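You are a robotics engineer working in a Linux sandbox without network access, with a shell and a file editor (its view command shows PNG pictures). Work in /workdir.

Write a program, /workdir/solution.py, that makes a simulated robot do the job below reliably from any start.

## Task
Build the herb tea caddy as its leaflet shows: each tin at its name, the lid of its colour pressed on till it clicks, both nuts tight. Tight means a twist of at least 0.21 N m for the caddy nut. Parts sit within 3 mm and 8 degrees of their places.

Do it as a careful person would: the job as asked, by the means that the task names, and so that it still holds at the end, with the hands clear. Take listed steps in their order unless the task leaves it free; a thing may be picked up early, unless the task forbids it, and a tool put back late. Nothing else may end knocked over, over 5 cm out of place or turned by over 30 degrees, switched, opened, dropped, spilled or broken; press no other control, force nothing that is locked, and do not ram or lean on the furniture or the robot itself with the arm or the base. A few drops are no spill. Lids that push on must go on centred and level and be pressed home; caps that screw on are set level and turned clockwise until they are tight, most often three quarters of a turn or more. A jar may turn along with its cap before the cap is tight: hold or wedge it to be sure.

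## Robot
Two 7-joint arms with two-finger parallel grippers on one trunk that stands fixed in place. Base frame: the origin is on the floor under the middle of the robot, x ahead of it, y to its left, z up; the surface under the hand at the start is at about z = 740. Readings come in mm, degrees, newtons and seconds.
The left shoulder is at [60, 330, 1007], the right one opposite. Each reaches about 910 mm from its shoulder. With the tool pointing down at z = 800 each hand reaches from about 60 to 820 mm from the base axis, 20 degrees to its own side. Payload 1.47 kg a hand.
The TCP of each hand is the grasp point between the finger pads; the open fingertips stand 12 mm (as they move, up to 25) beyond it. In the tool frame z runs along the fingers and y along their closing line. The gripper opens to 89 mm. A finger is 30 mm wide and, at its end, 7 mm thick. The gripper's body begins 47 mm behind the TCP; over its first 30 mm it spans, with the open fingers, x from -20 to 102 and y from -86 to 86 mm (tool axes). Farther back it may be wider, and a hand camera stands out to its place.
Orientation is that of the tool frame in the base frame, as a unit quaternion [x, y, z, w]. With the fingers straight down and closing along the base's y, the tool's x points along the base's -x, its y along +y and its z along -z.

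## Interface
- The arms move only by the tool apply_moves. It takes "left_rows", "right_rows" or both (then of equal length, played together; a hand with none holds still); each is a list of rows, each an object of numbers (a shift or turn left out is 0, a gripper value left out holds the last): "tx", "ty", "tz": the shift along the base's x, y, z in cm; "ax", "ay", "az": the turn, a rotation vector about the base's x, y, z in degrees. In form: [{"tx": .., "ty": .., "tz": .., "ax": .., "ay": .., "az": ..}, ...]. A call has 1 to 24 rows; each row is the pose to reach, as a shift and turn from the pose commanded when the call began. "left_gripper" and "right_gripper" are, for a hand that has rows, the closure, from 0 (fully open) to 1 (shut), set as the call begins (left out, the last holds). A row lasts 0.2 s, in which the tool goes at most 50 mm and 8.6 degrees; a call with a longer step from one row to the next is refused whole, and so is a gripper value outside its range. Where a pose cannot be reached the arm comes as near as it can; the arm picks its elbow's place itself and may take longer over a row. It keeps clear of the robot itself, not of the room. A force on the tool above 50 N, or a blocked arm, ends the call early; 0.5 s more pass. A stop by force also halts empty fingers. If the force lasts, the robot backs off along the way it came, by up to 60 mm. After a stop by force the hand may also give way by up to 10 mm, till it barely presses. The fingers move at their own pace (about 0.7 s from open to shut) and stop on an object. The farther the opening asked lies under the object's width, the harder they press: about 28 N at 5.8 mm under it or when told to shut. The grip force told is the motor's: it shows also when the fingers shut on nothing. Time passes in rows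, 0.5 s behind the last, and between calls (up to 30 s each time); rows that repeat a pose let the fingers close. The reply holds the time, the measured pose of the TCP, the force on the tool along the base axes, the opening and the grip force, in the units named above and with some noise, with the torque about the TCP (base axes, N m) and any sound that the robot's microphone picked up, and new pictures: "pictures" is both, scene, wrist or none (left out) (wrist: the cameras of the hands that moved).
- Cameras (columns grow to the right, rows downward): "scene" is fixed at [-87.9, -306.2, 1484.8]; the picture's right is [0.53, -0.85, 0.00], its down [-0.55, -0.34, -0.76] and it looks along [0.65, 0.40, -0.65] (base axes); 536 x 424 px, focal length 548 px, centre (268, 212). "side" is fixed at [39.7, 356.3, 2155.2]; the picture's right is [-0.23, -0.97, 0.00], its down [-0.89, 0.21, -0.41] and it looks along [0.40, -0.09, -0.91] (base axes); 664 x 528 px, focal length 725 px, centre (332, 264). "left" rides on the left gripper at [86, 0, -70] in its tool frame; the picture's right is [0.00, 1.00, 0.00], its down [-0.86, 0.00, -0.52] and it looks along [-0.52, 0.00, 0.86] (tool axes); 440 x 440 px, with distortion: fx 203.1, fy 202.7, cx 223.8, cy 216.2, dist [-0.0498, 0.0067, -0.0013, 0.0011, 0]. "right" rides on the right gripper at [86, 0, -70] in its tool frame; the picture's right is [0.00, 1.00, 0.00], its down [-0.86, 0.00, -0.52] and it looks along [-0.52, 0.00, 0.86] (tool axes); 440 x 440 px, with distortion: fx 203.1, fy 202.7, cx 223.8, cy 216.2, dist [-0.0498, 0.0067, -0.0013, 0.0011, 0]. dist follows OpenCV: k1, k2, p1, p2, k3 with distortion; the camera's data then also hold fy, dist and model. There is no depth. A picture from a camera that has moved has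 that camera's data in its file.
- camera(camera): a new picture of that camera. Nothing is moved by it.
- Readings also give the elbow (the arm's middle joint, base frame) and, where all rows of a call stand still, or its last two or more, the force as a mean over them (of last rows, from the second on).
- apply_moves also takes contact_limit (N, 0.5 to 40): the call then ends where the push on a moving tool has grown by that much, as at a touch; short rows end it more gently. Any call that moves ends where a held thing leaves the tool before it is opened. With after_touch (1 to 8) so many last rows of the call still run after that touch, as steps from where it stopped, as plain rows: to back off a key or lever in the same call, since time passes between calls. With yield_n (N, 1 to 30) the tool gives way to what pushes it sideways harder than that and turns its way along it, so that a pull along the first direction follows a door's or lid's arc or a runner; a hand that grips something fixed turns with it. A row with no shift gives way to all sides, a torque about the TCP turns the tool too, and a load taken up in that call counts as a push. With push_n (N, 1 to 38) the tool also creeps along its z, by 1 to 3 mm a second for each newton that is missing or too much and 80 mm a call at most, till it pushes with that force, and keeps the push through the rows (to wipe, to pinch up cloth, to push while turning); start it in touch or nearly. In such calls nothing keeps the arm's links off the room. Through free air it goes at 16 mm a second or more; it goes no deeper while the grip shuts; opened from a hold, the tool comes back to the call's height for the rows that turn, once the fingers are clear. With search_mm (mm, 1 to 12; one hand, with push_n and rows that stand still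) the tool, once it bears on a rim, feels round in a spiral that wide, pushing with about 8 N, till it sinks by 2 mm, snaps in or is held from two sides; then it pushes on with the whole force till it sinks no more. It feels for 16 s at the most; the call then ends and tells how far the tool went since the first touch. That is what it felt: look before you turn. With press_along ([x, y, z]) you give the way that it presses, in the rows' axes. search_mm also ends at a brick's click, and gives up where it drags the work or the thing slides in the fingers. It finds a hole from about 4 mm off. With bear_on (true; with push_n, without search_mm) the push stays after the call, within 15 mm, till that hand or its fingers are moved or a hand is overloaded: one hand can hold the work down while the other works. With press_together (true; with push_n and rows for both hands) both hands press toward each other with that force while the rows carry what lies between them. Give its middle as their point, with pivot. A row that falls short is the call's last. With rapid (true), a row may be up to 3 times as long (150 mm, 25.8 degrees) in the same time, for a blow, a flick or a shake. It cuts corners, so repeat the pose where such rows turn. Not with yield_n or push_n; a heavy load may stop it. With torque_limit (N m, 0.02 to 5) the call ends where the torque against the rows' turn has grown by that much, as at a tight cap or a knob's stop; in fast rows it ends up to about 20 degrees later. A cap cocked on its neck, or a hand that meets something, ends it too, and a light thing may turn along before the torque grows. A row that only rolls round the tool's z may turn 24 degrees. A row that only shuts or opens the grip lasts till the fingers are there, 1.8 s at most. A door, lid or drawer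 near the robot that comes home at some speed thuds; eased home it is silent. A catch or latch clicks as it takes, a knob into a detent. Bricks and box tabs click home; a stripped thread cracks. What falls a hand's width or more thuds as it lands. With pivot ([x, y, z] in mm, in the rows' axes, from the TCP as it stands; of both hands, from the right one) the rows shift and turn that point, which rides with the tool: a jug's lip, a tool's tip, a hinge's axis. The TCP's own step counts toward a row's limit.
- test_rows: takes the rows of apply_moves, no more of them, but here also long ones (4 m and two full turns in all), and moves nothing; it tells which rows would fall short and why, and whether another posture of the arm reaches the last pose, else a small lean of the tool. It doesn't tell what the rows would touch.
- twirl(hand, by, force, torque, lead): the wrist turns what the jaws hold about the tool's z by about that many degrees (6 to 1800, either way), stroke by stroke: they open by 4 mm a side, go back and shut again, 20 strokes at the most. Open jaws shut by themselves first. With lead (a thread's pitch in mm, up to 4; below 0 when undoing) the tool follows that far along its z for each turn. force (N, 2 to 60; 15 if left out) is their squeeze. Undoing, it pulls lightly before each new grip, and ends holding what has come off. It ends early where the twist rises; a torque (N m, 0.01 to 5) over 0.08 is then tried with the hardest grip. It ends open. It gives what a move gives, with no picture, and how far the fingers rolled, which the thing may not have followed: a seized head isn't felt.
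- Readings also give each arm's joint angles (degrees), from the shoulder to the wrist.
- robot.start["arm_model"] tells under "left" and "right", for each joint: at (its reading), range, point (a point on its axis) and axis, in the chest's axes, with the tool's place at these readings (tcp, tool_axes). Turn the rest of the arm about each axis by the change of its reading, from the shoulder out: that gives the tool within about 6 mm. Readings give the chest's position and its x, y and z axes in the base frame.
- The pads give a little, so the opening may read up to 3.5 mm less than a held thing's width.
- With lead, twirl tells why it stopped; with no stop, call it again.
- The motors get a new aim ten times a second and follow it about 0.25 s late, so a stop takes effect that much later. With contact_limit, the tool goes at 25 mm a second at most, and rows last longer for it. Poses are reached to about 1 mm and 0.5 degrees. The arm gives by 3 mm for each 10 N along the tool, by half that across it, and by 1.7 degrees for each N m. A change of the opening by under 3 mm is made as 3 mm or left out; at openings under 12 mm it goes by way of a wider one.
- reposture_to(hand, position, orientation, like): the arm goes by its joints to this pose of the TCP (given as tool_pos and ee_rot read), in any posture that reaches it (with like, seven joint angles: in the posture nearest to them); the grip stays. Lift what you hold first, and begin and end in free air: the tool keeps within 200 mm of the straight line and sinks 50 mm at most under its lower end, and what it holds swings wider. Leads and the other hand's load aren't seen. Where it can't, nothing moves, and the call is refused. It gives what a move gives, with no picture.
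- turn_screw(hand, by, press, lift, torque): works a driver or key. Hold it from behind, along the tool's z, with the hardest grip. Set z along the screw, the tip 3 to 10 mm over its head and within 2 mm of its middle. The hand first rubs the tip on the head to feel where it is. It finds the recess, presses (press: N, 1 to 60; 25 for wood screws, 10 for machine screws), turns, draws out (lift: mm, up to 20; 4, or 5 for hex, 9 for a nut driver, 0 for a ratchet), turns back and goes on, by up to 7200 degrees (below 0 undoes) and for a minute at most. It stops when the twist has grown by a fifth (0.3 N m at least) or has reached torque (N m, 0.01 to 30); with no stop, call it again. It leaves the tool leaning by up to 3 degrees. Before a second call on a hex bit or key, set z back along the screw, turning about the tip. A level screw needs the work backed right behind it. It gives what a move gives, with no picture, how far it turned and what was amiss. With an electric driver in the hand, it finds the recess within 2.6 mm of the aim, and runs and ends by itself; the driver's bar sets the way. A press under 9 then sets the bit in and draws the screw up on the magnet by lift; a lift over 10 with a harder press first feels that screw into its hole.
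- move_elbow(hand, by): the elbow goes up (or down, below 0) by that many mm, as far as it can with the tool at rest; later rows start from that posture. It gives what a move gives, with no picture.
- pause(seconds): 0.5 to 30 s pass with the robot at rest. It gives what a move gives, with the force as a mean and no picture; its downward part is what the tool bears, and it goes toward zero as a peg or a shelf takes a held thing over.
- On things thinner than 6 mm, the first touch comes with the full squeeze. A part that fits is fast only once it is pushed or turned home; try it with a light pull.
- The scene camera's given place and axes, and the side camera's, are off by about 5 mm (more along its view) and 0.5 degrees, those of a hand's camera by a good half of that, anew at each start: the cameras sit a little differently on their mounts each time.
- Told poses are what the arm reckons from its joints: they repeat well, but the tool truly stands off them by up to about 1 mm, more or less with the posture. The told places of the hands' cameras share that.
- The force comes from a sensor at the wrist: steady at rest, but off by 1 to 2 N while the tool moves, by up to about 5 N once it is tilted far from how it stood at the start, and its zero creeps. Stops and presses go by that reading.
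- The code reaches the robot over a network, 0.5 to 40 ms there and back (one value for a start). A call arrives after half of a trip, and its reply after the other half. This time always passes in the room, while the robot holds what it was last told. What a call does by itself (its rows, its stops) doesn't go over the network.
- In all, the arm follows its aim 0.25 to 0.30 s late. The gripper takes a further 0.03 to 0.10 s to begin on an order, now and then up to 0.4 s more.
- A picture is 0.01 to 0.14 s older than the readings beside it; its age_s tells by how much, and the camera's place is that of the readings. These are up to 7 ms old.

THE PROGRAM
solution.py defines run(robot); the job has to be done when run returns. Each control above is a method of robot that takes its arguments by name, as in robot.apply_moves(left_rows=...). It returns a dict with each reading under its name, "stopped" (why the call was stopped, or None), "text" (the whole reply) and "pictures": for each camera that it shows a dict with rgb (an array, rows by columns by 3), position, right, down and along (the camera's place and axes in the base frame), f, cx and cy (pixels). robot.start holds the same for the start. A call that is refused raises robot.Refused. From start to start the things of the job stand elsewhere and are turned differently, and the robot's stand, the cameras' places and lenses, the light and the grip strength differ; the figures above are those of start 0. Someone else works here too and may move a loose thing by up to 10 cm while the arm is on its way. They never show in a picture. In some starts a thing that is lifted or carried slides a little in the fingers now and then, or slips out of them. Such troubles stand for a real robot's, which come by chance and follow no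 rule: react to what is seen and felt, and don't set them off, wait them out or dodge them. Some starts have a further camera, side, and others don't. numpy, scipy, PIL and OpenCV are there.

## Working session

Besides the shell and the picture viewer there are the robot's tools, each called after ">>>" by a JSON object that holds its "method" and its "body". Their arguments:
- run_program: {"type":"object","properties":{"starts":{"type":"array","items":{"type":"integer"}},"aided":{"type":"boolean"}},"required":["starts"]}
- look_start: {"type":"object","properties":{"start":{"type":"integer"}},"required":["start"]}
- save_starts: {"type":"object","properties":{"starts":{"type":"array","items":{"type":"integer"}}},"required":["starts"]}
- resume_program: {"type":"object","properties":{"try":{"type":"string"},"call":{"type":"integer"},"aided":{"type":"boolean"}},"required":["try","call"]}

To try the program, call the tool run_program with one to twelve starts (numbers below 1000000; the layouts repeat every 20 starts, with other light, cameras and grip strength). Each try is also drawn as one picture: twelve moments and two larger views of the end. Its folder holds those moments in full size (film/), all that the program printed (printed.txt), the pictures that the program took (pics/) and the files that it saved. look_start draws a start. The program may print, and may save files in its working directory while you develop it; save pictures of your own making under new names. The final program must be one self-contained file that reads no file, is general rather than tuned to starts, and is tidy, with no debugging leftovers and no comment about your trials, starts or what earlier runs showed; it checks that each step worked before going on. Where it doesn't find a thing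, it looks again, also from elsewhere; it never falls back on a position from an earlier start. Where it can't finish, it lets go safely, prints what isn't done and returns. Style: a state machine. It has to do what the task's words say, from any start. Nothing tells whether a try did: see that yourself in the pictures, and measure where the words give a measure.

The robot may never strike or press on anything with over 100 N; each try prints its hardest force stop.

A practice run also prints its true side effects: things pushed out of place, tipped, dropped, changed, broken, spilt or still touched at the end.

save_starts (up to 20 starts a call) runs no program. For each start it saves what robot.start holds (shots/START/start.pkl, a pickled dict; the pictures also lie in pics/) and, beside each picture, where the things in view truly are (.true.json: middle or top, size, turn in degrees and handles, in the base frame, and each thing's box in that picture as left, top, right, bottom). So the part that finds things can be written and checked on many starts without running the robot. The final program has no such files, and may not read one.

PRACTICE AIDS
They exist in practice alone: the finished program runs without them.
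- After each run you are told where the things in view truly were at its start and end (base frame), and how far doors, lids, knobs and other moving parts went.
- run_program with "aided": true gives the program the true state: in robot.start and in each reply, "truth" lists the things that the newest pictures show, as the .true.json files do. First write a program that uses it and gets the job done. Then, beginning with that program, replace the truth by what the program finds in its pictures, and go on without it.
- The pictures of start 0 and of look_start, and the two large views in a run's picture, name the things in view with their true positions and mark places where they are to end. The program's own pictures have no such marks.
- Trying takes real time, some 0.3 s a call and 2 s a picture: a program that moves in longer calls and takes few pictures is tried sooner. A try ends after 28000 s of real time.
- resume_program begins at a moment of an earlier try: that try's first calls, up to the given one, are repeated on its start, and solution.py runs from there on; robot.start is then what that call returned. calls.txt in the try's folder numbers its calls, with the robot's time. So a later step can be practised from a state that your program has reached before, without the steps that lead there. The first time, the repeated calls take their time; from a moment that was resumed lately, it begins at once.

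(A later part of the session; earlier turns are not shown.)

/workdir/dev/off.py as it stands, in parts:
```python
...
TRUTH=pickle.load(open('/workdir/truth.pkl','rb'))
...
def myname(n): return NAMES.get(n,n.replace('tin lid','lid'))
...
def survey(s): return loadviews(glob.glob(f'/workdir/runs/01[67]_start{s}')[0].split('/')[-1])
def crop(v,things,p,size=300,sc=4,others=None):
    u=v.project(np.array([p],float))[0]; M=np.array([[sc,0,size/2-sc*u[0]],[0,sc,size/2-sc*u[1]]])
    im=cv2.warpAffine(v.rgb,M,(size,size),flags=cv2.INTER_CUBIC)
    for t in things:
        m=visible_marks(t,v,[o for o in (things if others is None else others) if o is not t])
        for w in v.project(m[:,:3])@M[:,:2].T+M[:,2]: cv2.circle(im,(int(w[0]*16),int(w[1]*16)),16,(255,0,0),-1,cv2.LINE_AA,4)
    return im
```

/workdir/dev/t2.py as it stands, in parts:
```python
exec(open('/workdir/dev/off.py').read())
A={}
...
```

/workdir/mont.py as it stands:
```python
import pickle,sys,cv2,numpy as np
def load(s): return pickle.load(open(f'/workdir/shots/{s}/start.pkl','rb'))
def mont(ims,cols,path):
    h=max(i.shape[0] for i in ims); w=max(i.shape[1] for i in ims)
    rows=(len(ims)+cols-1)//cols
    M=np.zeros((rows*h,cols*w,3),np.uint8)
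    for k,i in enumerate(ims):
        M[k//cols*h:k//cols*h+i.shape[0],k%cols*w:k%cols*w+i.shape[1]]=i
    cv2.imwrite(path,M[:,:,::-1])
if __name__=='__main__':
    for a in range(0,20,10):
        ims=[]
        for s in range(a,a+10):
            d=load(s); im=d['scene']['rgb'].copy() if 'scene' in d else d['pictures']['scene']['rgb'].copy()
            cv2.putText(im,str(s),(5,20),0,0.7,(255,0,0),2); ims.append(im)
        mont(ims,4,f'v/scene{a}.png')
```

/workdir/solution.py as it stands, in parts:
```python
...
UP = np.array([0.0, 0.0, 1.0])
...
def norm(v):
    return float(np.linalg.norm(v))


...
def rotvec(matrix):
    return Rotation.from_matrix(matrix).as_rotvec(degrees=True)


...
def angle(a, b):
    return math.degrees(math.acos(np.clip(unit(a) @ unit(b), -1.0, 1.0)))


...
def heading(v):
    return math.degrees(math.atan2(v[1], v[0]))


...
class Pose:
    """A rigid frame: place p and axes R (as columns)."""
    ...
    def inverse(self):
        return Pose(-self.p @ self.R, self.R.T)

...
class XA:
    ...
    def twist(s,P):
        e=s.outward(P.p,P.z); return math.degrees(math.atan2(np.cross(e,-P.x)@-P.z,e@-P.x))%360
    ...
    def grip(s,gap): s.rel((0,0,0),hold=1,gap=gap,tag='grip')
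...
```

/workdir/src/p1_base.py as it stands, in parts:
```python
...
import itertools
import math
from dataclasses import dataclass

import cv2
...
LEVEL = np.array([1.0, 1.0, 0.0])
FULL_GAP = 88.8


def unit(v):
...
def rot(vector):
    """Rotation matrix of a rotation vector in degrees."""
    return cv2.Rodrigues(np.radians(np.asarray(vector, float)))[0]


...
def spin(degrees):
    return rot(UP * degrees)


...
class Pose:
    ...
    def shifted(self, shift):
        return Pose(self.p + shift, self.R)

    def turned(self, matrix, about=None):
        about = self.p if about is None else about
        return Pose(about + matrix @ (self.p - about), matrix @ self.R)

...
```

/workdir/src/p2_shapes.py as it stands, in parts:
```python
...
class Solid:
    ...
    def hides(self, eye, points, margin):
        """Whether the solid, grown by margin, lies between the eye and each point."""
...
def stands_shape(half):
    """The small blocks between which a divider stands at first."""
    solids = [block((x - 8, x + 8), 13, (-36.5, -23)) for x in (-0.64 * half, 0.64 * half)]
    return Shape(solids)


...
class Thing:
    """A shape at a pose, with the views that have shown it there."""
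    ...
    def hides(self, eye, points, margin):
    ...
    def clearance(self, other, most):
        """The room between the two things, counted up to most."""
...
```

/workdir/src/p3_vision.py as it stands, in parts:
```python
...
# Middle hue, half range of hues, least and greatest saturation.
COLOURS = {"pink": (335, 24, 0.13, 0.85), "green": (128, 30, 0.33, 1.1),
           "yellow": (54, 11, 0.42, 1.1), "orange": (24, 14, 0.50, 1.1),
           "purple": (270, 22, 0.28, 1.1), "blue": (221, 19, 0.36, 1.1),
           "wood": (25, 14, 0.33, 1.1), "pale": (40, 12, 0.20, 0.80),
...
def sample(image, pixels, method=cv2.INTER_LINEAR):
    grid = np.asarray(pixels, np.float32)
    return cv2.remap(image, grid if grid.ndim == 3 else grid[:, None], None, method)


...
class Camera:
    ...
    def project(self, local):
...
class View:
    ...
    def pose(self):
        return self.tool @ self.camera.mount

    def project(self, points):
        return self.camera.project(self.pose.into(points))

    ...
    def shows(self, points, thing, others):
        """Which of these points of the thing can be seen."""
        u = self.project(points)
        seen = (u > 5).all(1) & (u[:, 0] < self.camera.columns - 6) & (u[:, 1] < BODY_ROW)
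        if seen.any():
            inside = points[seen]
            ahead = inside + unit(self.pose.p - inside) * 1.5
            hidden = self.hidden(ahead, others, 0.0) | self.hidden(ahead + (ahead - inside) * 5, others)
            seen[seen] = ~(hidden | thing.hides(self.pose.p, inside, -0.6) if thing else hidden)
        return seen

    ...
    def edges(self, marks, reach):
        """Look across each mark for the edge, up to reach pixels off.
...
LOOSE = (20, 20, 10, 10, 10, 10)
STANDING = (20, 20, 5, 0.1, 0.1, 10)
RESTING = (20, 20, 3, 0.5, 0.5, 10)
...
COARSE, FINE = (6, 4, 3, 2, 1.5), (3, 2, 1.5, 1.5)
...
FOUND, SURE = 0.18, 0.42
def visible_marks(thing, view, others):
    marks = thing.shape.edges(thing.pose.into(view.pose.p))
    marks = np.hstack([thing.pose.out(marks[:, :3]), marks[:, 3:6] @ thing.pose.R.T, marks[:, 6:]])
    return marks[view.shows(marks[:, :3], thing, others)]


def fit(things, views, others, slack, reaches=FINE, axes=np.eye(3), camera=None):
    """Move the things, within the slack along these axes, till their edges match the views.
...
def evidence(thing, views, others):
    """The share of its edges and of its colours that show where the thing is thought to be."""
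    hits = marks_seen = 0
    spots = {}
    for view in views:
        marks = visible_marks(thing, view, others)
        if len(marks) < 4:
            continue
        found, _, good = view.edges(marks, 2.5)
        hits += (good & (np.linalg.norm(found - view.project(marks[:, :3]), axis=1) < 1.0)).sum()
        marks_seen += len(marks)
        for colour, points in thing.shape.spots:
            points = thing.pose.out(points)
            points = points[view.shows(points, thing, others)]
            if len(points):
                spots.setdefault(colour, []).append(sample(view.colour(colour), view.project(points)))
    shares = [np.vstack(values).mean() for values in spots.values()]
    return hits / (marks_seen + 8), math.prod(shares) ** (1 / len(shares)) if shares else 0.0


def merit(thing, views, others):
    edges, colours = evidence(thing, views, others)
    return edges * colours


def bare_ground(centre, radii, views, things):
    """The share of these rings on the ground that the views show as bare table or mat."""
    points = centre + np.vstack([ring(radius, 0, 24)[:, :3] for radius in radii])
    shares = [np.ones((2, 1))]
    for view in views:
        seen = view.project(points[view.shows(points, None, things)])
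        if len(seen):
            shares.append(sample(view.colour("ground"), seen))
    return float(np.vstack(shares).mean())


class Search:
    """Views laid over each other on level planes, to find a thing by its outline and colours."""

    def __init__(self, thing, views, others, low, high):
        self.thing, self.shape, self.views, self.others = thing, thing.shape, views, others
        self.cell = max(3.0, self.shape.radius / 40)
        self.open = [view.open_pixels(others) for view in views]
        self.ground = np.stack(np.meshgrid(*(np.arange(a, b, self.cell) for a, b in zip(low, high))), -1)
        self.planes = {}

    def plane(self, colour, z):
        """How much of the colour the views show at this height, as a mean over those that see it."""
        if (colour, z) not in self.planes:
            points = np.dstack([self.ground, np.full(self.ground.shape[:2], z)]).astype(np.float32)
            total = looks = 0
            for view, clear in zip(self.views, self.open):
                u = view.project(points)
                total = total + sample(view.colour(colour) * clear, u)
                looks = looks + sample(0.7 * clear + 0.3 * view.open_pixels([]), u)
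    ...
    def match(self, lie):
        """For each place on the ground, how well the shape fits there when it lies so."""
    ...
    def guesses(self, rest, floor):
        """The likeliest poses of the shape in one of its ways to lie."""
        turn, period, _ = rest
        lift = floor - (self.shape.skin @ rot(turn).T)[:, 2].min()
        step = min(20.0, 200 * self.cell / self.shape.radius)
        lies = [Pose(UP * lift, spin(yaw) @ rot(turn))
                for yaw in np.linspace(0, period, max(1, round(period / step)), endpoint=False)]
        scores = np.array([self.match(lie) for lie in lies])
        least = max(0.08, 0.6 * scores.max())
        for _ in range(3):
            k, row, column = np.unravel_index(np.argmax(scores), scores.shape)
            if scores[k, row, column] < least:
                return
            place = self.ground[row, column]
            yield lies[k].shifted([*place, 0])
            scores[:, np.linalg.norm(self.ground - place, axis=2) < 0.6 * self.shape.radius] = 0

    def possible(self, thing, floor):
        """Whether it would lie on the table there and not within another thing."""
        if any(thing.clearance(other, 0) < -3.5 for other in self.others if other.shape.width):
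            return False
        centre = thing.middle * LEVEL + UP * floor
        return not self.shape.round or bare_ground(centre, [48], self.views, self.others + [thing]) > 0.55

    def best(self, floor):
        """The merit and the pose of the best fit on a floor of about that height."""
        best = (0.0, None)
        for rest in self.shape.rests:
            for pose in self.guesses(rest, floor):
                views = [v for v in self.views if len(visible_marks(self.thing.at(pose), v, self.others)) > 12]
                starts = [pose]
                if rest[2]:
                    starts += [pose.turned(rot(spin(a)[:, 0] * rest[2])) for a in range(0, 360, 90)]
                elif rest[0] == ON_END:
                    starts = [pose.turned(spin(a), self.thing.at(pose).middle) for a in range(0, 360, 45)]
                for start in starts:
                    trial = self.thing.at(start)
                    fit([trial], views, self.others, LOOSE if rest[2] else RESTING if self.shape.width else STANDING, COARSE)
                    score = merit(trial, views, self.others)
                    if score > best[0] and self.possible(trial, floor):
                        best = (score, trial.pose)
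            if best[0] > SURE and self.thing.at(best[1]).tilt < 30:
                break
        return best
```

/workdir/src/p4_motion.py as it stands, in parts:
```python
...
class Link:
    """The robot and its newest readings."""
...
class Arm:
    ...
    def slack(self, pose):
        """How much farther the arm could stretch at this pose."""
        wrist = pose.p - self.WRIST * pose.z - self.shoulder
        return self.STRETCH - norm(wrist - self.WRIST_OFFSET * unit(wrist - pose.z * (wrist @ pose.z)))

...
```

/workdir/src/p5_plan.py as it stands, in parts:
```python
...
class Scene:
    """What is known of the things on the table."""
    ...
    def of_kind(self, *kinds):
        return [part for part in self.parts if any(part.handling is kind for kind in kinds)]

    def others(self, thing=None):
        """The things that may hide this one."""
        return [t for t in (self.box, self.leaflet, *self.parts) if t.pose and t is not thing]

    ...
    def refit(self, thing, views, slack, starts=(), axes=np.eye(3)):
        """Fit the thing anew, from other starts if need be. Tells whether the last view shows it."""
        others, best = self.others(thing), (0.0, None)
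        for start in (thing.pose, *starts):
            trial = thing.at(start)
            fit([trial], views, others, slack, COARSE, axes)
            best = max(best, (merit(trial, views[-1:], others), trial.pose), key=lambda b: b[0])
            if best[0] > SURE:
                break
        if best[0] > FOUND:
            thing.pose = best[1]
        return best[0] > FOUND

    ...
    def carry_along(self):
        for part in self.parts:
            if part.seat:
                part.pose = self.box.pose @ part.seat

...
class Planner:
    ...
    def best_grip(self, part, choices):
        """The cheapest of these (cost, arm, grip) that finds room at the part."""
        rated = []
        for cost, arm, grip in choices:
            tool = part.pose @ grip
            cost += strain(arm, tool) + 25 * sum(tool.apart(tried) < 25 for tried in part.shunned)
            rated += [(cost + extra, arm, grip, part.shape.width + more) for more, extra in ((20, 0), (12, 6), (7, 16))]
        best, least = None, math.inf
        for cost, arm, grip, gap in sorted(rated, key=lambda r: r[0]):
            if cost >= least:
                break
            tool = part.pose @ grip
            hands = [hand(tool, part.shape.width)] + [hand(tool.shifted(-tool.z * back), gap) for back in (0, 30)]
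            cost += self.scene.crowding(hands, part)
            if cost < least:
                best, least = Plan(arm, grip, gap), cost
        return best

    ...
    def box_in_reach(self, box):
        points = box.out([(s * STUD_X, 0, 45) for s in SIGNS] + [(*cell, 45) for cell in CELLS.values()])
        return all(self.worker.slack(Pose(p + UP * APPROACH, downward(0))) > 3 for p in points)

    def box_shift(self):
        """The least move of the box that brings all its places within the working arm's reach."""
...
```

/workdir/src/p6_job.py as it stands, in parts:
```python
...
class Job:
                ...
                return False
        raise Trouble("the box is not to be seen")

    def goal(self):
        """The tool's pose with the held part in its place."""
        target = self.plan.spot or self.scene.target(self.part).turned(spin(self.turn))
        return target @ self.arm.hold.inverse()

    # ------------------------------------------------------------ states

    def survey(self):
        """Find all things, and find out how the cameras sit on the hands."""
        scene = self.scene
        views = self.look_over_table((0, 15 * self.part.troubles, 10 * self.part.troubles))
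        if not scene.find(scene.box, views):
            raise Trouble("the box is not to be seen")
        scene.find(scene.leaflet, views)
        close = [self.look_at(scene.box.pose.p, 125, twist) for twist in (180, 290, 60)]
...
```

```bash
cd /workdir && python - <<'E'
s=open('/workdir/src/p3_vision.py').read()
s=s.replace('''COLOURS = {"pink": (335, 24, 0.13, 0.85), "green": (128, 30, 0.33, 1.1),
           "yellow": (54, 11, 0.42, 1.1), "orange": (24, 14, 0.50, 1.1),
           "purple": (270, 22, 0.28, 1.1), "blue": (221, 19, 0.36, 1.1),''','''COLOURS = {"pink": (340, 24, 0.13, 0.85), "green": (110, 38, 0.25, 1.1),
           "yellow": (50, 14, 0.44, 1.1), "orange": (22, 14, 0.50, 1.1),
           "purple": (274, 26, 0.22, 1.1), "blue": (223, 19, 0.30, 1.1),''')
a=s.index("    hits = marks_seen = 0"); b=s.index("def merit(")
s=s[:a]+'''    hits = marks_seen = 0
    spots = {}
    for view in views:
        marks = visible_marks(thing, view, others)
        if len(marks) < 4:
            continue
        found, _, good = view.edges(marks, 2.5)
        hits += (good & (np.linalg.norm(found - view.project(marks[:, :3]), axis=1) < 1.0)).sum()
        marks_seen += len(marks)
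        for colour, points in thing.shape.spots:
            points = thing.pose.out(points)
            points = points[view.shows(points, thing, others)]
            if len(points):
                spots.setdefault(colour, []).append(sample(view.colour(colour), view.project(points)))
    chief = thing.shape.spots[0][0]
    shares = [np.vstack(values).mean() if colour == chief else 0.3 + 0.7 * np.vstack(values).mean()
              for colour, values in spots.items()]
    return hits / (marks_seen + 8), math.prod(shares) ** (1 / len(shares)) if shares else 0.0


'''+s[b:]
open('/workdir/src/p3_vision.py','w').write(s)
E
cat > dev/shim.py <<'E'


# ================= development shim =================
import pickle, time, traceback
np.set_printoptions(suppress=True, precision=1, linewidth=200)
DEV = dict(calls=0, pics=0, log=[], job=None, t0=time.process_time())
def ps(P):
    return '[%.1f %.1f %.1f|%.1f/%.1f]' % (*P.p, heading(P.x), min(angle(P.z, UP), angle(P.z, -UP)))
_ask = Link.ask
def ask(self, control, **a):
    DEV['calls'] += 1
    r = _ask(self, control, **a)
    if control == 'camera':
        DEV['pics'] += 1
        return r
    if 'left_tool_pos' in r:
        n = a.get('hand') or ('left' if 'left_rows' in a else 'right')
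        extra = [l for l in r['text'].split('\n') if not l.startswith(('clock', 'left_', 'right_', 'chest', 'left j', 'right j'))]
        extra = '|'.join(extra).replace("the force on the tool changed by as much as was asked; the commanded pose now lies on the row's line, as far along as the tool got", 'TOUCH')
        P = Pose(r[n + '_tool_pos'], Rotation.from_quat(r[n + '_ee_rot']).as_matrix())
        opts = {k: (round(v, 2) if isinstance(v, float) else v) for k, v in a.items() if not k.endswith('_rows') and k != 'press_along'}
        print('      #%d %s n%d %s -> %s F%s T%.2f g%.1f/%.0f %s' % (DEV['calls'], n[0], len(a.get(n + '_rows', ())), opts or '', ps(P), r[n + '_force'], r[n + '_wrist_torque'][2], r[n + '_finger_gap'], r[n + '_finger_force'], extra[:260]))
    return r
Link.ask = ask
_look = Arm.look
def look(self):
    v = _look(self); v.index = DEV['pics']; v.gap = self.gap
    DEV['log'].append(dict(kind='view', index=v.index, call=DEV['calls'], arm=self.name, tool=(v.tool.p, v.tool.R), gap=self.gap, rgb=cv2.imencode('.png', v.rgb)[1]))
    return v
Arm.look = look
def snap(tag):
    j = DEV['job']; sc = j.scene
    T = [(t.name, t.pose.p, t.pose.R) for t in (sc.box, sc.leaflet, *sc.parts, *sc.mats) if t.pose]
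    cams = {a.name: dict(mount=(a.camera.mount.p, a.camera.mount.R), told=(a.camera.told.p, a.camera.told.R), focal=a.camera.focal, centre=a.camera.centre, dist=a.camera.dist, balance=a.camera.balance) for a in (j.left, j.right)}
    DEV['log'].append(dict(kind='snap', tag=tag, pics=DEV['pics'], call=DEV['calls'], things=T, cams=cams, part=j.part.name))
_refit = Scene.refit
def refit(self, thing, views, slack, starts=(), axes=np.eye(3)):
    before = thing.pose
    DEV['log'].append(dict(kind='refit', name=thing.name, before=(before.p, before.R), views=[v.index for v in views], slack=slack, axes=axes))
    ok = _refit(self, thing, views, slack, starts, axes)
    e, c = evidence(thing, views[-1:], self.others(thing))
    print('    refit %s v%d(%d) %s e%.2f c%.2f d%s r%s -> %s' % (thing.name, views[-1].index, len(views), 'ok' if ok else 'FAIL', e, c, (thing.pose.p - before.p) @ axes, rotvec(thing.pose.R @ before.R.T) @ axes, ps(thing.pose)))
    snap('refit ' + thing.name)
    return ok
Scene.refit = refit
_find = Scene.find
def find(self, thing, views, area=AREA):
    t = time.process_time(); ok = _find(self, thing, views, area)
    print('    find %s %s' % (thing.name, 'e%.2f c%.2f ' % evidence(thing, views, self.others(thing)) + ps(thing.pose) if ok else 'NONE'), '%.0fs' % (time.process_time() - t))
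    return ok
Scene.find = find
_plan = Planner.plan
def plan(self, part):
    t = time.process_time(); p = _plan(self, part); tool = part.pose @ p.grip
    print('    plan %s %s tool %s tw%.0f slack%.0f pitch%.0f gap%.0f spot %s %.1fs' % (part.name, p.arm.name, ps(tool), p.arm.twist(tool), p.arm.slack(tool), angle(p.grip.z, -UP), p.gap, p.spot and ps(p.spot), time.process_time() - t))
    return p
Planner.plan = plan
class Stop(BaseException): pass
def wrap_state(name):
    f = getattr(Job, name)
    def g(self):
        print('  %s: %s  (call %d, pic %d, clock %.0f, cpu %.0f)' % (name.upper(), self.part.name, DEV['calls'], DEV['pics'], self.link.reply['clock'], time.process_time() - DEV['t0']))
        DEV.setdefault('states', []).append((name, self.part.name))
        if name == 'choose' and STOP_AFTER and (STOP_AFTER == 'survey' or any(p.done and p.name == STOP_AFTER for p in self.scene.parts)): raise Stop
        try:
            return f(self)
        except Trouble as e:
            print('  !!TROUBLE', e); DEV.setdefault('troubles', []).append('%s/%s: %s' % (self.part.name, name, str(e)[:70])); raise
        finally:
            snap(name)
    setattr(Job, name, g)
for _n in STATES: wrap_state(_n)
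_init = Job.__init__
def init(self, robot):
    _init(self, robot); DEV['job'] = self
Job.__init__ = init
_run = run
def run(robot):
    try:
        _run(robot)
    except Stop:
        pass
    except Exception:
        print(traceback.format_exc()); DEV.setdefault('troubles', []).append(traceback.format_exc()[-400:])
    pickle.dump(DEV['log'], open('log.pkl', 'wb'))
    j = DEV['job']
    for a in (j.left, j.right):
        d = a.camera.told.inverse() @ a.camera.mount; print('mount', a.name, d.p, np.round(rotvec(d.R) * 10) / 10)
    print(' ' * 1500)
    print('SUMMARY calls %d pics %d clock %.0f cpu %.0f searches %d; not done %s; troubles %s' % (DEV['calls'], DEV['pics'], j.link.reply['clock'], time.process_time() - DEV['t0'], sum(s[0] == 'search' for s in DEV['states']), [p.name for p in j.scene.parts if not p.done][:3], DEV.get('troubles')))
E
cat > build.py <<'E'
import sys,glob,re
src=''.join(open(f).read() for f in sorted(glob.glob('/workdir/src/p[0-9]_*.py')))
if len(sys.argv)>1 and sys.argv[1]=='final':
    open('/workdir/solution.py','w').write(src)
else:
    states=re.findall(r'\n    def (\w+)\(self\):',src[src.index('-- states\n'):])
    stop=sys.argv[1] if len(sys.argv)>1 else None
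    open('/workdir/solution.py','w').write(src+f'\nSTOP_AFTER={stop!r}\nSTATES={states!r}\n'+open('/workdir/dev/shim.py').read())
compile(open('/workdir/solution.py').read(),'s','exec'); print(len(src.split('\n')),'lines')
E
cat > dev/t3.py <<'E'
# offline planner test on true layouts
exec(open('/workdir/dev/off.py').read())
class FakeRobot:
    Refused=KeyError
    def __init__(s,n): s.start=pickle.load(open(f'/workdir/shots/{n}/start.pkl','rb'))
def ps(P): return '[%.0f %.0f %.0f|%.0f/%.0f]' % (*P.p, heading(P.x), min(angle(P.z, UP), angle(P.z, -UP)))
for s in map(int,sys.argv[1:]):
    link=Link(FakeRobot(s)); L,R=Arm(link,'left'),Arm(link,'right'); sc=Scene(); pl=Planner(sc,L,R)
    V,c=survey(s); t0=time.time()
    sc.find(sc.box,V); sc.find(sc.leaflet,V)
    for t in sc.of_kind(LID) + sc.of_kind(TIN, HANDLE, LONG_DIVIDER, CROSS_DIVIDER, NUT) + sc.mats:
        if not sc.find(t,V): print('NOT FOUND',t.name)
    out=[]
    for t in [sc.box]+sc.parts:
        n=t.name.replace('first ','').replace('second ','')
        T=[q for q in TRUTH[s] if myname(q['name'])==n]
        if T and t.pose:
            q=min(T,key=lambda q:norm(q['centre']-t.middle)); d=norm(q['centre']-t.middle-(UP*10 if n=='box' else 0))
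            e,cc=evidence(t,V,sc.others(t))
            if d>10 or abs(t.tilt-q['tilt'])>10 or e*cc<.35: out.append('%s d%.0f t%.0f m%.2f'%(n,d,t.tilt-q['tilt'],e*cc))
    print(s,'%.0fs'%(time.time()-t0),out, [ps(t.pose) for t in sc.of_kind(NUT)+sc.mats if t.pose])
    sc.stands = [Thing("stands", stands_shape(part.shape.solids[0].half[0]), part.pose) for part in sc.of_kind(LONG_DIVIDER, CROSS_DIVIDER) if part.pose]
    if not pl.box_in_reach(sc.box.pose):
        g=pl.box_shift(); print('  shift',g.p-sc.box.pose.p,heading(g.x)-heading(sc.box.pose.x)); sc.box.pose=g
    for part in sc.parts:
        if not part.pose: continue
        for it in range(4):
            t0=time.time()
            try: p=pl.plan(part)
            except Trouble as e: print('  !!',e); break
            tool=part.pose@p.grip
            if p.spot or len(sys.argv)==2 or angle(tool.z,-UP)>10 and part.tilt<5 or p.gap<part.shape.width+19: print('  %s %s %s tool %s tw%.0f slack%.0f pitch%.0f gap%.0f spot %s %.1fs' % (part.name, ps(part.pose),p.arm.name, ps(tool), p.arm.twist(tool), p.arm.slack(tool), angle(p.grip.z, -UP), p.gap, p.spot and ps(p.spot), time.time() - t0))
            if not p.spot: break
            part.pose=p.spot
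        part.seat=part.place; sc.carry_along()
E
export OMP_NUM_THREADS=1 OPENBLAS_NUM_THREADS=1; python build.py; (python dev/t3.py 5 > v/o1.txt 2>&1 & python dev/t3.py 9 19 > v/o2.txt 2>&1; wait); cat v/o1.txt v/o2.txt
```

```text
1660 lines
NOT FOUND mat
5 35s ['yellow tin d15 t-0 m0.28', 'orange tin d395 t90 m0.23'] ['[484 468 761|-0/0]', '[431 509 760|0/0]', '[578 509 746|-0/0]']
  long divider [534 509 781|90/0] left tool [534 509 788|90/0] tw249 slack212 pitch0 gap28 spot None 0.0s
  first cross divider [614 580 783|90/0] left tool [614 606 790|90/0] tw243 slack99 pitch0 gap28 spot None 0.0s
  second cross divider [614 437 783|89/0] left tool [614 463 789|89/0] tw256 slack150 pitch0 gap28 spot None 0.0s
  pink tin [706 -16 808|0/1] left tool [704 -15 814|-30/9] tw178 slack24 pitch8 gap66 spot None 0.1s
  green tin [738 -101 807|-0/1] right tool [736 -101 794|15/8] tw176 slack42 pitch8 gap66 spot [453 109 800|33/0] 0.3s
  green tin [453 109 800|33/0] left tool [453 109 804|-27/0] tw183 slack267 pitch0 gap66 spot None 0.1s
  !! there is no way to take the yellow tin
  orange tin [361 -256 769|93/90] left tool [361 -274 781|-91/42] tw153 slack167 pitch48 gap66 spot [705 277 800|-35/0] 0.8s
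  orange tin [705 277 800|-35/0] left tool [705 277 804|-5/0] tw180 slack71 pitch0 gap66 spot None 0.2s
  purple tin [624 -98 808|0/1] left tool [624 -98 812|-30/1] tw187 slack13 pitch0 gap66 spot None 0.2s
  blue tin [624 -211 806|0/1] right tool [624 -211 793|15/1] tw183 slack145 pitch0 gap66 spot [453 109 800|33/0] 0.3s
  blue tin [453 109 800|33/0] left tool [453 109 804|-27/0] tw183 slack267 pitch0 gap66 spot None 0.2s
  pink lid [468 -17 763|-3/4] left tool [469 -17 775|-18/4] tw202 slack171 pitch0 gap69 spot None 0.1s
  green lid [467 -98 763|-1/4] left tool [468 -99 774|-46/4] tw180 slack111 pitch0 gap69 spot None 0.2s
  yellow lid [427 -241 760|2/11] left tool [426 -241 774|-74/4] tw164 slack38 pitch8 gap69 spot None 0.2s
  orange lid [531 10 762|0/3] left tool [532 10 774|-30/3] tw185 slack136 pitch0 gap69 spot None 0.2s
  purple lid [545 -98 762|0/4] left tool [546 -99 774|-45/4] tw177 slack57 pitch0 gap69 spot None 0.3s
  blue lid [554 -215 761|-0/4] left tool [551 -213 774|-45/12] tw182 slack36 pitch8 gap69 spot None 0.2s
  handle [700 509 828|90/1] left tool [700 509 835|90/1] tw254 slack49 pitch0 gap38 spot None 0.0s
  first nut [484 468 761|-0/0] left tool [484 468 775|15/0] tw177 slack274 pitch0 gap47 spot None 0.0s
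  second nut [431 509 760|0/0] left tool [431 509 775|15/0] tw169 slack308 pitch0 gap47 spot None 0.0s
NOT FOUND orange tin
9 31s ['pink lid d5 t11 m0.62'] ['[526 310 766|0/0]', '[482 428 765|-0/0]', '[629 409 752|0/0]', '[633 -204 748|2/0]']
  shift [-41.2  18.2   0. ] 0.0
  pink tin [751 -118 807|0/0] right tool [749 -119 794|15/8] tw178 slack31 pitch8 gap66 spot [507 -28 800|19/0] 0.2s
  green tin [785 -208 805|0/1] right tool [783 -209 792|30/7] tw200 slack14 pitch8 gap66 spot [507 -28 800|4/0] 0.2s
  yellow tin [758 -282 807|0/2] right tool [758 -282 794|0/2] tw176 slack12 pitch0 gap66 spot [507 -28 800|34/0] 0.2s
  purple tin [672 -203 806|0/1] right tool [672 -203 793|15/1] tw183 slack92 pitch0 gap66 spot [507 -28 800|19/0] 0.3s
  blue tin [676 -286 805|0/1] right tool [676 -286 792|0/1] tw176 slack97 pitch0 gap66 spot [507 -28 800|34/0] 0.3s
  green lid [515 -210 759|-0/2] left tool [513 -211 773|30/6] tw260 slack19 pitch8 gap61 spot None 0.6s
  yellow lid [541 -271 760|0/3] right tool [540 -273 773|60/5] tw234 slack249 pitch8 gap69 spot [531 -40 754|2/0] 0.9s
Traceback (most recent call last):
  File "/workdir/dev/t3.py", line 29, in <module>
    try: p=pl.plan(part)
           ~~~~~~~^^^^^^
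  File "/workdir/src/p5_plan.py", line 210, in plan
    plan = self.direct(part) or (self.relay(part) if part.shape.round else None)
           ~~~~~~~~~~~^^^^^^
  File "/workdir/src/p5_plan.py", line 253, in direct
    cost = self.setting(self.worker, part, hold, self.scene.target(part), way.spins)[0]
                                                 ~~~~~~~~~~~~~~~~~^^^^^^
  File "/workdir/src/p5_plan.py", line 127, in target
    return self.box.pose @ Pose(part.tin.seat.p * LEVEL + UP * part.place.p[2])
                                ^^^^^^^^^^^^^^^
AttributeError: 'NoneType' object has no attribute 'p'
```

```bash
cd /workdir && python - <<'E'
s=open('/workdir/src/p3_vision.py').read()
a=s.index('def bare_ground('); b=s.index('class Search:')
s=s[:a]+s[b:]
s=s.replace('''        self.planes = {}

    def plane(''','''        self.planes = {}

    def table_top(self, floor):
        """1 within the outline of the largest stretch of bare table or mat."""
        bare = cv2.morphologyEx(np.uint8(self.plane("ground", floor) > 0.5), cv2.MORPH_OPEN, np.ones((5, 5)))
        outlines = cv2.findContours(bare, cv2.RETR_EXTERNAL, cv2.CHAIN_APPROX_SIMPLE)[0]
        large = [line for line in outlines if cv2.contourArea(line) > 0.3 * max(map(cv2.contourArea, outlines))]
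        return cv2.fillConvexPoly(bare * 0, cv2.convexHull(np.vstack(large)), 1) if large else bare

    def plane(''')
s=s.replace("scores = np.array([self.match(lie) for lie in lies])","scores = np.array([self.match(lie) for lie in lies]) * self.table_top(floor)")
a=s.index('    def possible('); b=s.index('    def best(')
s=s[:a]+'''    def possible(self, thing):
        """Whether a part there would not lie within another part."""
        parts = [other for other in self.others if other.shape.width and self.shape.width]
        return all(thing.clearance(other, 0) > -3.5 for other in parts)

'''+s[b:]
s=s.replace("self.possible(trial, floor)","self.possible(trial)")
s=s.replace('''            seen[seen] = ~(hidden | thing.hides(self.pose.p, inside, -0.6) if thing else hidden)''','''            seen[seen] = ~(hidden | thing.hides(self.pose.p, inside, -0.6))''')
open('/workdir/src/p3_vision.py','w').write(s)
E
cat > dev/t2.py <<'E'
exec(open('/workdir/dev/off.py').read())
ims=[];tm=[]
for s,c in ((5,'yellow'),(19,'blue'),(6,'blue'),(8,'green')):
    V,cams=survey(s); sc=Scene(); sc.find(sc.box,V)
    for t in sc.of_kind(LID): sc.find(t,V)
    t=[p for p in sc.parts if p.name==c+' tin'][0]; sc.find(t,V); print(evidence(t,V,sc.others(t)),t.middle,heading(t.pose.z))
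    ims+=[crop(v,[t],t.middle) for v in V[6:]]
    S=Search(t,V,sc.others(t),*AREA); m=S.table_top(746); tm.append(np.uint8(np.dstack([S.plane('ground',746)*255,m*255,S.plane('orange',770)*255]))[::-1,::-1].transpose(1,0,2))
mont(ims,5,'v/a.png'); mont(tm,2,'v/b.png')
E
export OMP_NUM_THREADS=1 OPENBLAS_NUM_THREADS=1; python dev/t2.py
```

```text
(np.float64(0.48255813953488375), np.float32(0.56654084)) [ 771.1 -177.3  762.1] 6.011968463231823
(np.float64(0.5257009345794392), np.float32(0.55027384)) [ 630.8 -258.3  761.9] -89.34509927111797
(np.float64(0.4521158129175947), np.float32(0.61641645)) [ 666.8 -258.7  761.3] -88.72463679953945
(np.float64(0.6931567328918322), np.float32(0.75464183)) [ 794.  -175.8  764. ] -9.169959133203106
```

View /workdir/v/a.png

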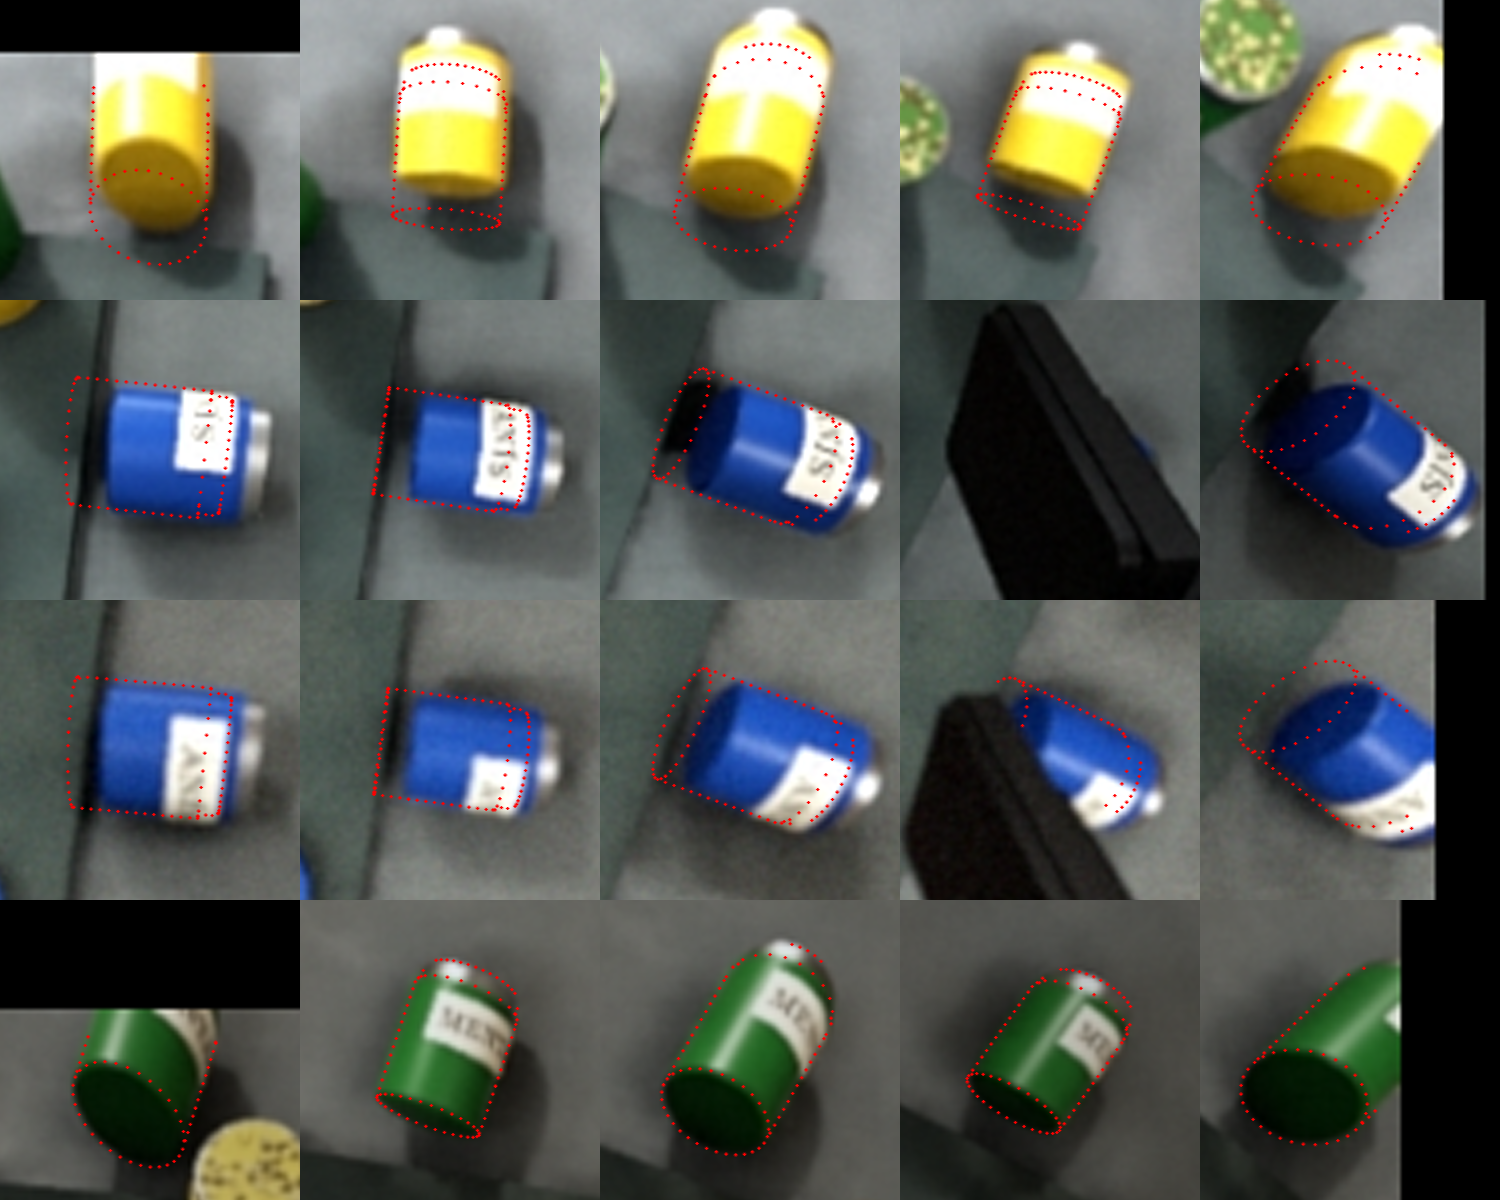

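View /workdir/v/b.png

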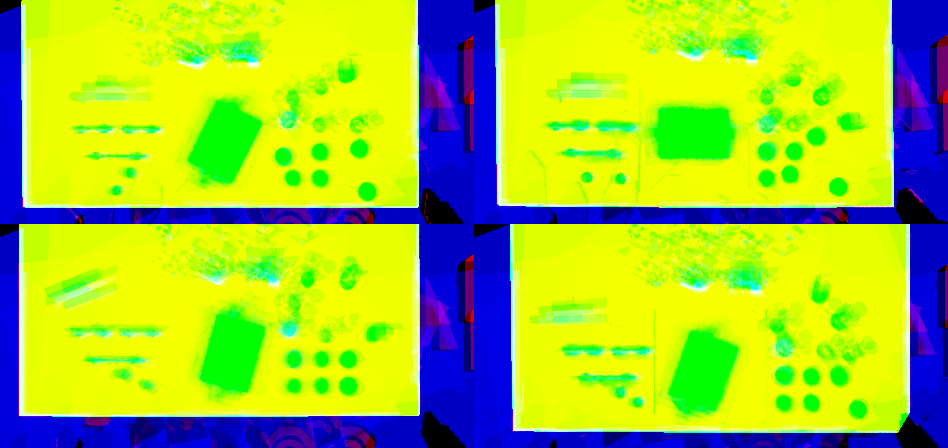

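```bash
cd /workdir && python - <<'E'
s=open('/workdir/src/p3_vision.py').read()
a=s.index('    def best(')
s=s[:a]+'''    def tried(self, starts, slack):
        """The merit and the pose of the best fit from these starts."""
        first = self.thing.at(starts[0])
        views = [view for view in self.views if len(visible_marks(first, view, self.others)) > 12]
        best = (0.0, None)
        for start in starts:
            trial = self.thing.at(start)
            fit([trial], views, self.others, slack, COARSE)
            score = merit(trial, views, self.others)
            if score > best[0] and self.possible(trial):
                best = (score, trial.pose)
        return best

    def best(self, floor):
        """The merit and the pose of the best fit on a floor of about that height."""
        best = (0.0, None)
        for rest in self.shape.rests:
            turn, _, lean = rest
            slack = LOOSE if lean else RESTING if self.shape.width else STANDING
            found = (0.0, None)
            for pose in self.guesses(rest, floor):
                starts = [pose] + [pose.turned(rot(spin(a)[:, 0] * lean)) for a in range(0, 360, 90) if lean]
                if turn == ON_END:
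                    starts = [pose.turned(spin(a), self.thing.at(pose).middle) for a in range(0, 360, 45)]
                    starts = [start.shifted(start.z * self.shape.height / 8) for start in starts]
                found = max(found, self.tried(starts, slack), key=first_item)
            if found[1]:
                starts = [found[1].shifted(spin(heading(found[1].y) + a)[:, 0] * 7) for a in range(0, 360, 90)]
                best = max(best, found, self.tried(starts, slack), key=first_item)
            if best[0] > SURE and self.thing.at(best[1]).tilt < 30:
                break
        return best
'''
open('/workdir/src/p3_vision.py','w').write(s)
s=open('/workdir/src/p1_base.py').read()
s=s.replace("import math\n","import math\nimport operator\n").replace("FULL_GAP = 88.8\n","FULL_GAP = 88.8\nfirst_item = operator.itemgetter(0)\n")
open('/workdir/src/p1_base.py','w').write(s)
s=open('/workdir/src/p5_plan.py').read()
s=s.replace("key=lambda b: b[0]","key=first_item").replace("key=lambda r: r[0]","key=first_item")
open('/workdir/src/p5_plan.py','w').write(s)
E
export OMP_NUM_THREADS=1 OPENBLAS_NUM_THREADS=1;  (python dev/t3.py 5 8 3 1 2 10 > v/o1.txt 2>&1 & python dev/t3.py 9 19 6 18 13 16 > v/o2.txt 2>&1; wait); cat v/o1.txt v/o2.txt
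```

```text
5 46s ['orange tin d466 t90 m0.25'] ['[484 468 761|-0/0]', '[431 509 760|0/0]', '[578 509 746|-0/0]', '[586 -98 748|0/0]']
  green tin [738 -101 807|0/1] right tool [736 -101 794|15/9] tw176 slack42 pitch8 gap66 spot [453 85 800|32/0] 0.2s
  !! there is no way to take the yellow tin
  orange tin [387 -403 769|143/90] right tool [374 -391 781|-43/42] tw148 slack235 pitch48 gap66 spot [453 85 800|47/0] 0.2s
  blue tin [624 -211 806|0/1] right tool [624 -211 793|15/1] tw183 slack145 pitch0 gap66 spot [453 85 800|32/0] 0.4s
  blue lid [554 -215 760|-0/3] left tool [553 -212 774|-76/11] tw152 slack28 pitch8 gap69 spot None 0.3s
8 52s [] ['[469 366 760|0/0]', '[495 421 760|-0/0]', '[586 461 746|0/0]', '[587 -148 747|-0/0]']
  !! there is no way to take the green tin
  yellow tin [705 -233 811|1/0] right tool [705 -233 799|16/0] tw187 slack65 pitch0 gap66 spot [509 23 800|23/0] 0.3s
  purple tin [617 -188 810|0/1] right tool [617 -188 797|0/1] tw166 slack142 pitch0 gap66 spot [509 23 800|38/0] 0.4s
  blue tin [611 -263 810|0/0] right tool [611 -263 797|0/0] tw173 slack163 pitch0 gap66 spot [509 23 800|38/0] 0.3s
  yellow lid [445 -290 762|1/13] right tool [446 -291 776|61/8] tw235 slack314 pitch8 gap69 spot [461 23 754|26/0] 0.3s
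3 48s ['orange tin d3 t4 m0.33'] ['[448 505 763|-0/0]', '[453 416 764|0/0]', '[571 509 749|-1/0]', '[582 -96 750|-0/0]']
  green tin [770 -94 805|-0/19] right tool [757 -95 793|1/13] tw162 slack33 pitch32 gap66 spot [539 98 800|42/0] 0.2s
  yellow tin [775 -187 804|0/17] right tool [765 -187 792|0/7] tw169 slack30 pitch24 gap66 spot [539 98 800|42/0] 0.2s
1 53s ['cross divider d94 t0 m0.62', 'cross divider d94 t0 m0.59', 'orange tin d593 t90 m0.31'] ['[493 470 767|0/0]', '[464 412 767|0/0]', '[577 509 752|2/1]', '[584 -98 747|0/0]']
  green tin [780 -94 802|0/1] right tool [777 -96 789|30/17] tw192 slack33 pitch16 gap66 spot [568 73 800|8/0] 0.2s
  yellow tin [729 -195 811|-0/0] right tool [729 -195 798|15/0] tw183 slack37 pitch0 gap66 spot [568 73 800|23/0] 0.2s
  orange tin [355 480 766|-93/90] left tool [355 498 777|91/42] tw241 slack418 pitch48 gap66 spot [616 481 809|60/0] 0.2s
  blue tin [642 -216 808|0/1] right tool [642 -215 795|15/1] tw184 slack130 pitch0 gap66 spot [568 73 800|23/0] 0.3s
  yellow lid [465 -245 760|-1/13] right tool [465 -247 774|-2/9] tw166 slack307 pitch8 gap69 spot [472 -167 763|22/0] 0.3s
  blue lid [544 -258 753|0/2] right tool [540 -261 768|30/15] tw202 slack289 pitch16 gap69 spot [472 -167 763|-8/0] 0.7s
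2 41s ['orange tin d386 t90 m0.41', 'pink lid d3 t12 m0.51'] ['[480 431 768|0/0]', '[494 352 767|-0/0]', '[633 406 754|0/0]', '[637 -198 750|0/0]']
  shift [-9.4  3.5  0. ] 8.0
  pink tin [758 -118 809|-0/0] right tool [756 -118 796|15/8] tw178 slack25 pitch8 gap66 spot [508 -28 800|19/0] 0.2s
  green tin [827 -190 803|0/14] right tool [815 -190 790|0/18] tw170 slack21 pitch32 gap66 spot [508 -28 800|34/0] 0.2s
  yellow tin [784 -295 810|0/2] right tool [781 -295 797|15/6] tw193 slack23 pitch8 gap66 spot [508 -28 800|19/0] 0.2s
  orange tin [409 -427 770|84/90] right tool [408 -410 781|-86/42] tw107 slack278 pitch48 gap66 spot [508 -28 800|34/0] 0.2s
  purple tin [685 -225 808|0/1] right tool [685 -225 795|15/1] tw186 slack88 pitch0 gap66 spot [508 -28 800|19/0] 0.4s
  blue tin [696 -306 806|-0/0] right tool [696 -306 794|-0/0] tw178 slack82 pitch0 gap66 spot [508 -28 800|34/0] 0.3s
  yellow lid [470 -331 763|0/4] right tool [469 -331 775|30/4] tw210 slack327 pitch0 gap69 spot [508 -28 754|19/0] 0.2s
  blue lid [585 -339 760|-0/17] right tool [584 -341 774|-60/11] tw121 slack211 pitch8 gap69 spot [520 -124 763|84/0] 0.4s
  handle [788 492 827|132/0] left tool [784 493 836|-49/10] tw118 slack16 pitch11 gap38 spot None 0.0s
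10 61s [] ['[541 511 759|0/0]', '[535 567 759|-0/0]', '[649 572 747|1/0]', '[631 -51 749|-0/0]']
  shift [-9.9  1.7  0. ] 0.0
  pink tin [754 31 808|-0/1] left tool [751 34 795|-45/16] tw158 slack29 pitch16 gap66 spot [508 131 800|21/0] 0.2s
  green tin [735 -59 808|-0/0] right tool [733 -59 795|15/8] tw173 slack28 pitch8 gap66 spot [508 131 800|31/0] 0.3s
  yellow tin [774 -144 810|0/1] right tool [772 -145 797|30/7] tw196 slack13 pitch8 gap66 spot [508 131 800|16/0] 0.2s
  blue tin [671 -133 808|-0/0] right tool [671 -133 795|15/0] tw177 slack76 pitch0 gap66 spot [508 131 800|31/0] 0.3s
  handle [777 649 826|114/2] left tool [770 646 832|-66/21] tw90 slack25 pitch21 gap38 spot None 0.0s
9 44s ['orange tin d877 t90 m0.43', 'pink lid d5 t11 m0.62'] ['[526 311 767|0/0]', '[482 428 765|0/0]', '[629 409 752|0/0]', '[633 -204 748|2/0]']
  shift [-41.2  18.2   0. ] 0.0
  pink tin [751 -118 807|0/0] right tool [749 -119 794|15/8] tw178 slack31 pitch8 gap66 spot [507 -28 800|19/0] 0.2s
  green tin [785 -208 805|0/1] right tool [783 -209 792|30/7] tw200 slack14 pitch8 gap66 spot [507 -28 800|4/0] 0.2s
  yellow tin [758 -282 807|0/2] right tool [758 -282 794|0/2] tw176 slack12 pitch0 gap66 spot [507 -28 800|34/0] 0.2s
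  !! there is no way to take the orange tin
  purple tin [672 -203 806|0/1] right tool [672 -203 793|15/1] tw183 slack92 pitch0 gap66 spot [507 -28 800|19/0] 0.3s
  blue tin [676 -286 805|0/1] right tool [676 -286 792|0/1] tw176 slack97 pitch0 gap66 spot [507 -28 800|34/0] 0.3s
  green lid [515 -210 759|-0/2] left tool [513 -211 773|30/6] tw260 slack19 pitch8 gap61 spot None 0.6s
  yellow lid [541 -272 759|0/3] right tool [540 -273 773|60/5] tw234 slack248 pitch8 gap69 spot [531 -40 754|2/0] 0.6s
  blue lid [645 -388 751|-0/1] right tool [643 -388 764|-0/7] tw186 slack164 pitch8 gap69 spot [519 -124 763|24/0] 0.8s
19 49s ['blue tin d15 t0 m0.30'] ['[470 520 756|0/0]', '[467 419 757|-0/0]', '[586 505 743|-1/0]', '[587 -98 748|0/0]']
  green tin [776 -98 801|-0/14] right tool [767 -98 789|-0/10] tw162 slack17 pitch24 gap66 spot [459 84 800|46/0] 0.2s
  yellow tin [708 -181 805|-0/0] right tool [708 -181 793|15/0] tw182 slack52 pitch0 gap66 spot [459 84 800|31/0] 0.3s
  blue tin [631 -288 761|92/90] right tool [631 -271 772|91/42] tw265 slack135 pitch48 gap66 spot [459 84 800|-29/0] 0.1s
6 43s ['long divider d11 t0 m0.79', 'cross divider d10 t1 m0.84', 'handle d10 t-0 m0.51'] ['[548 484 773|0/0]', '[518 415 772|-0/0]', '[635 510 759|-0/0]', '[633 -101 748|0/0]']
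  pink tin [755 -18 808|0/0] right tool [751 -20 794|15/16] tw171 slack26 pitch16 gap66 spot [509 70 800|27/0] 0.2s
  green tin [834 -61 799|0/1] right tool [828 -63 785|15/25] tw176 slack3 pitch24 gap66 spot [509 70 800|27/0] 0.2s
  yellow tin [830 -182 801|0/1] right tool [826 -183 787|15/17] tw184 slack7 pitch16 gap66 spot [509 70 800|27/0] 0.2s
  purple tin [663 -112 807|-0/0] right tool [663 -112 794|15/0] tw175 slack79 pitch0 gap66 spot [509 70 800|27/0] 0.4s
  blue tin [667 -302 763|-90/89] right tool [667 -284 774|91/41] tw266 slack97 pitch48 gap66 spot [509 70 800|-3/0] 0.1s
  blue lid [593 -183 762|-0/3] left tool [591 -180 775|-45/11] tw178 slack31 pitch8 gap69 spot None 0.2s
  handle [757 587 837|110/2] left tool [753 586 843|-70/14] tw90 slack36 pitch14 gap38 spot None 0.0s
18 48s [] ['[447 536 762|-0/0]', '[476 605 762|-0/0]', '[588 614 749|-0/0]', '[581 -0 743|-1/0]']
  green tin [781 9 798|2/16] left tool [769 11 786|-11/17] tw192 slack12 pitch32 gap66 spot [589 169 800|-2/0] 0.3s
  yellow tin [713 -83 804|0/1] right tool [712 -82 791|15/1] tw174 slack18 pitch0 gap66 spot [457 181 800|37/0] 0.3s
  blue tin [631 -215 757|-94/90] right tool [630 -194 771|92/26] tw259 slack145 pitch64 gap66 spot [623 -82 772|-156/90] 3.8s
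  blue tin [623 -82 772|-156/90] right tool [639 -75 783|24/42] tw180 slack223 pitch48 gap66 spot [457 181 800|-23/0] 0.2s
13 40s [] ['[506 471 761|0/0]', '[514 423 761|0/0]', '[629 521 748|2/0]', '[632 -97 750|-0/0]']
  shift [-9.7  2.3  0. ] 0.0
  pink tin [758 14 809|0/0] left tool [754 15 796|-15/16] tw189 slack22 pitch16 gap66 spot [596 338 800|16/0] 0.2s
  green tin [766 -73 808|-0/1] right tool [762 -72 795|-16/16] tw144 slack26 pitch16 gap66 spot [500 74 800|58/0] 0.2s
  yellow tin [784 -191 810|1/2] right tool [781 -192 797|16/6] tw185 slack10 pitch8 gap66 spot [500 74 800|28/0] 0.2s
  blue tin [670 -179 809|-0/0] right tool [670 -179 796|15/0] tw181 slack91 pitch0 gap66 spot [500 74 800|28/0] 0.3s
  blue lid [628 -257 754|-0/1] right tool [628 -257 766|75/1] tw248 slack150 pitch0 gap69 spot [512 -130 763|-66/0] 0.4s
  handle [780 590 826|131/2] left tool [767 598 833|-49/14] tw110 slack13 pitch14 gap38 spot None 0.0s
16 49s ['orange tin d360 t90 m0.21'] ['[519 417 756|0/0]', '[518 487 756|-0/0]', '[635 513 741|1/0]', '[633 -99 753|0/0]']
  second cross divider [670 586 777|91/0] left tool [672 612 784|91/7] tw246 slack19 pitch7 gap20 spot None 0.2s
  pink tin [745 -18 812|-0/2] right tool [741 -20 798|30/14] tw186 slack30 pitch16 gap66 spot [508 72 800|12/0] 0.2s
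  green tin [825 -101 805|-0/16] right tool [811 -101 792|1/24] tw163 slack24 pitch40 gap66 spot [508 72 800|42/0] 0.2s
  yellow tin [779 -197 813|-0/1] right tool [777 -197 800|-0/7] tw169 slack19 pitch8 gap66 spot [508 72 800|42/0] 0.3s
  !! there is no way to take the orange tin
  purple tin [673 -100 812|-0/1] right tool [673 -100 799|15/1] tw174 slack59 pitch0 gap66 spot [508 72 800|27/0] 0.4s
  blue tin [673 -182 811|-0/0] right tool [673 -182 798|15/0] tw181 slack86 pitch0 gap66 spot [508 72 800|27/0] 0.3s
  !! there is no way to take the pink lid
  blue lid [584 -257 756|-0/2] right tool [585 -257 768|90/2] tw262 slack184 pitch0 gap69 spot [520 -120 763|-95/0] 0.4s
  blue lid [520 -120 763|-95/0] right tool [514 -120 778|-5/16] tw150 slack275 pitch16 gap69 spot [520 -120 763|-95/0] 1.4s
  blue lid [520 -120 763|-95/0] right tool [514 -120 778|-5/16] tw150 slack275 pitch16 gap69 spot [520 -120 763|-95/0] 1.4s
  blue lid [520 -120 763|-95/0] right tool [514 -120 778|-5/16] tw150 slack275 pitch16 gap69 spot [520 -120 763|-95/0] 1.4s
```

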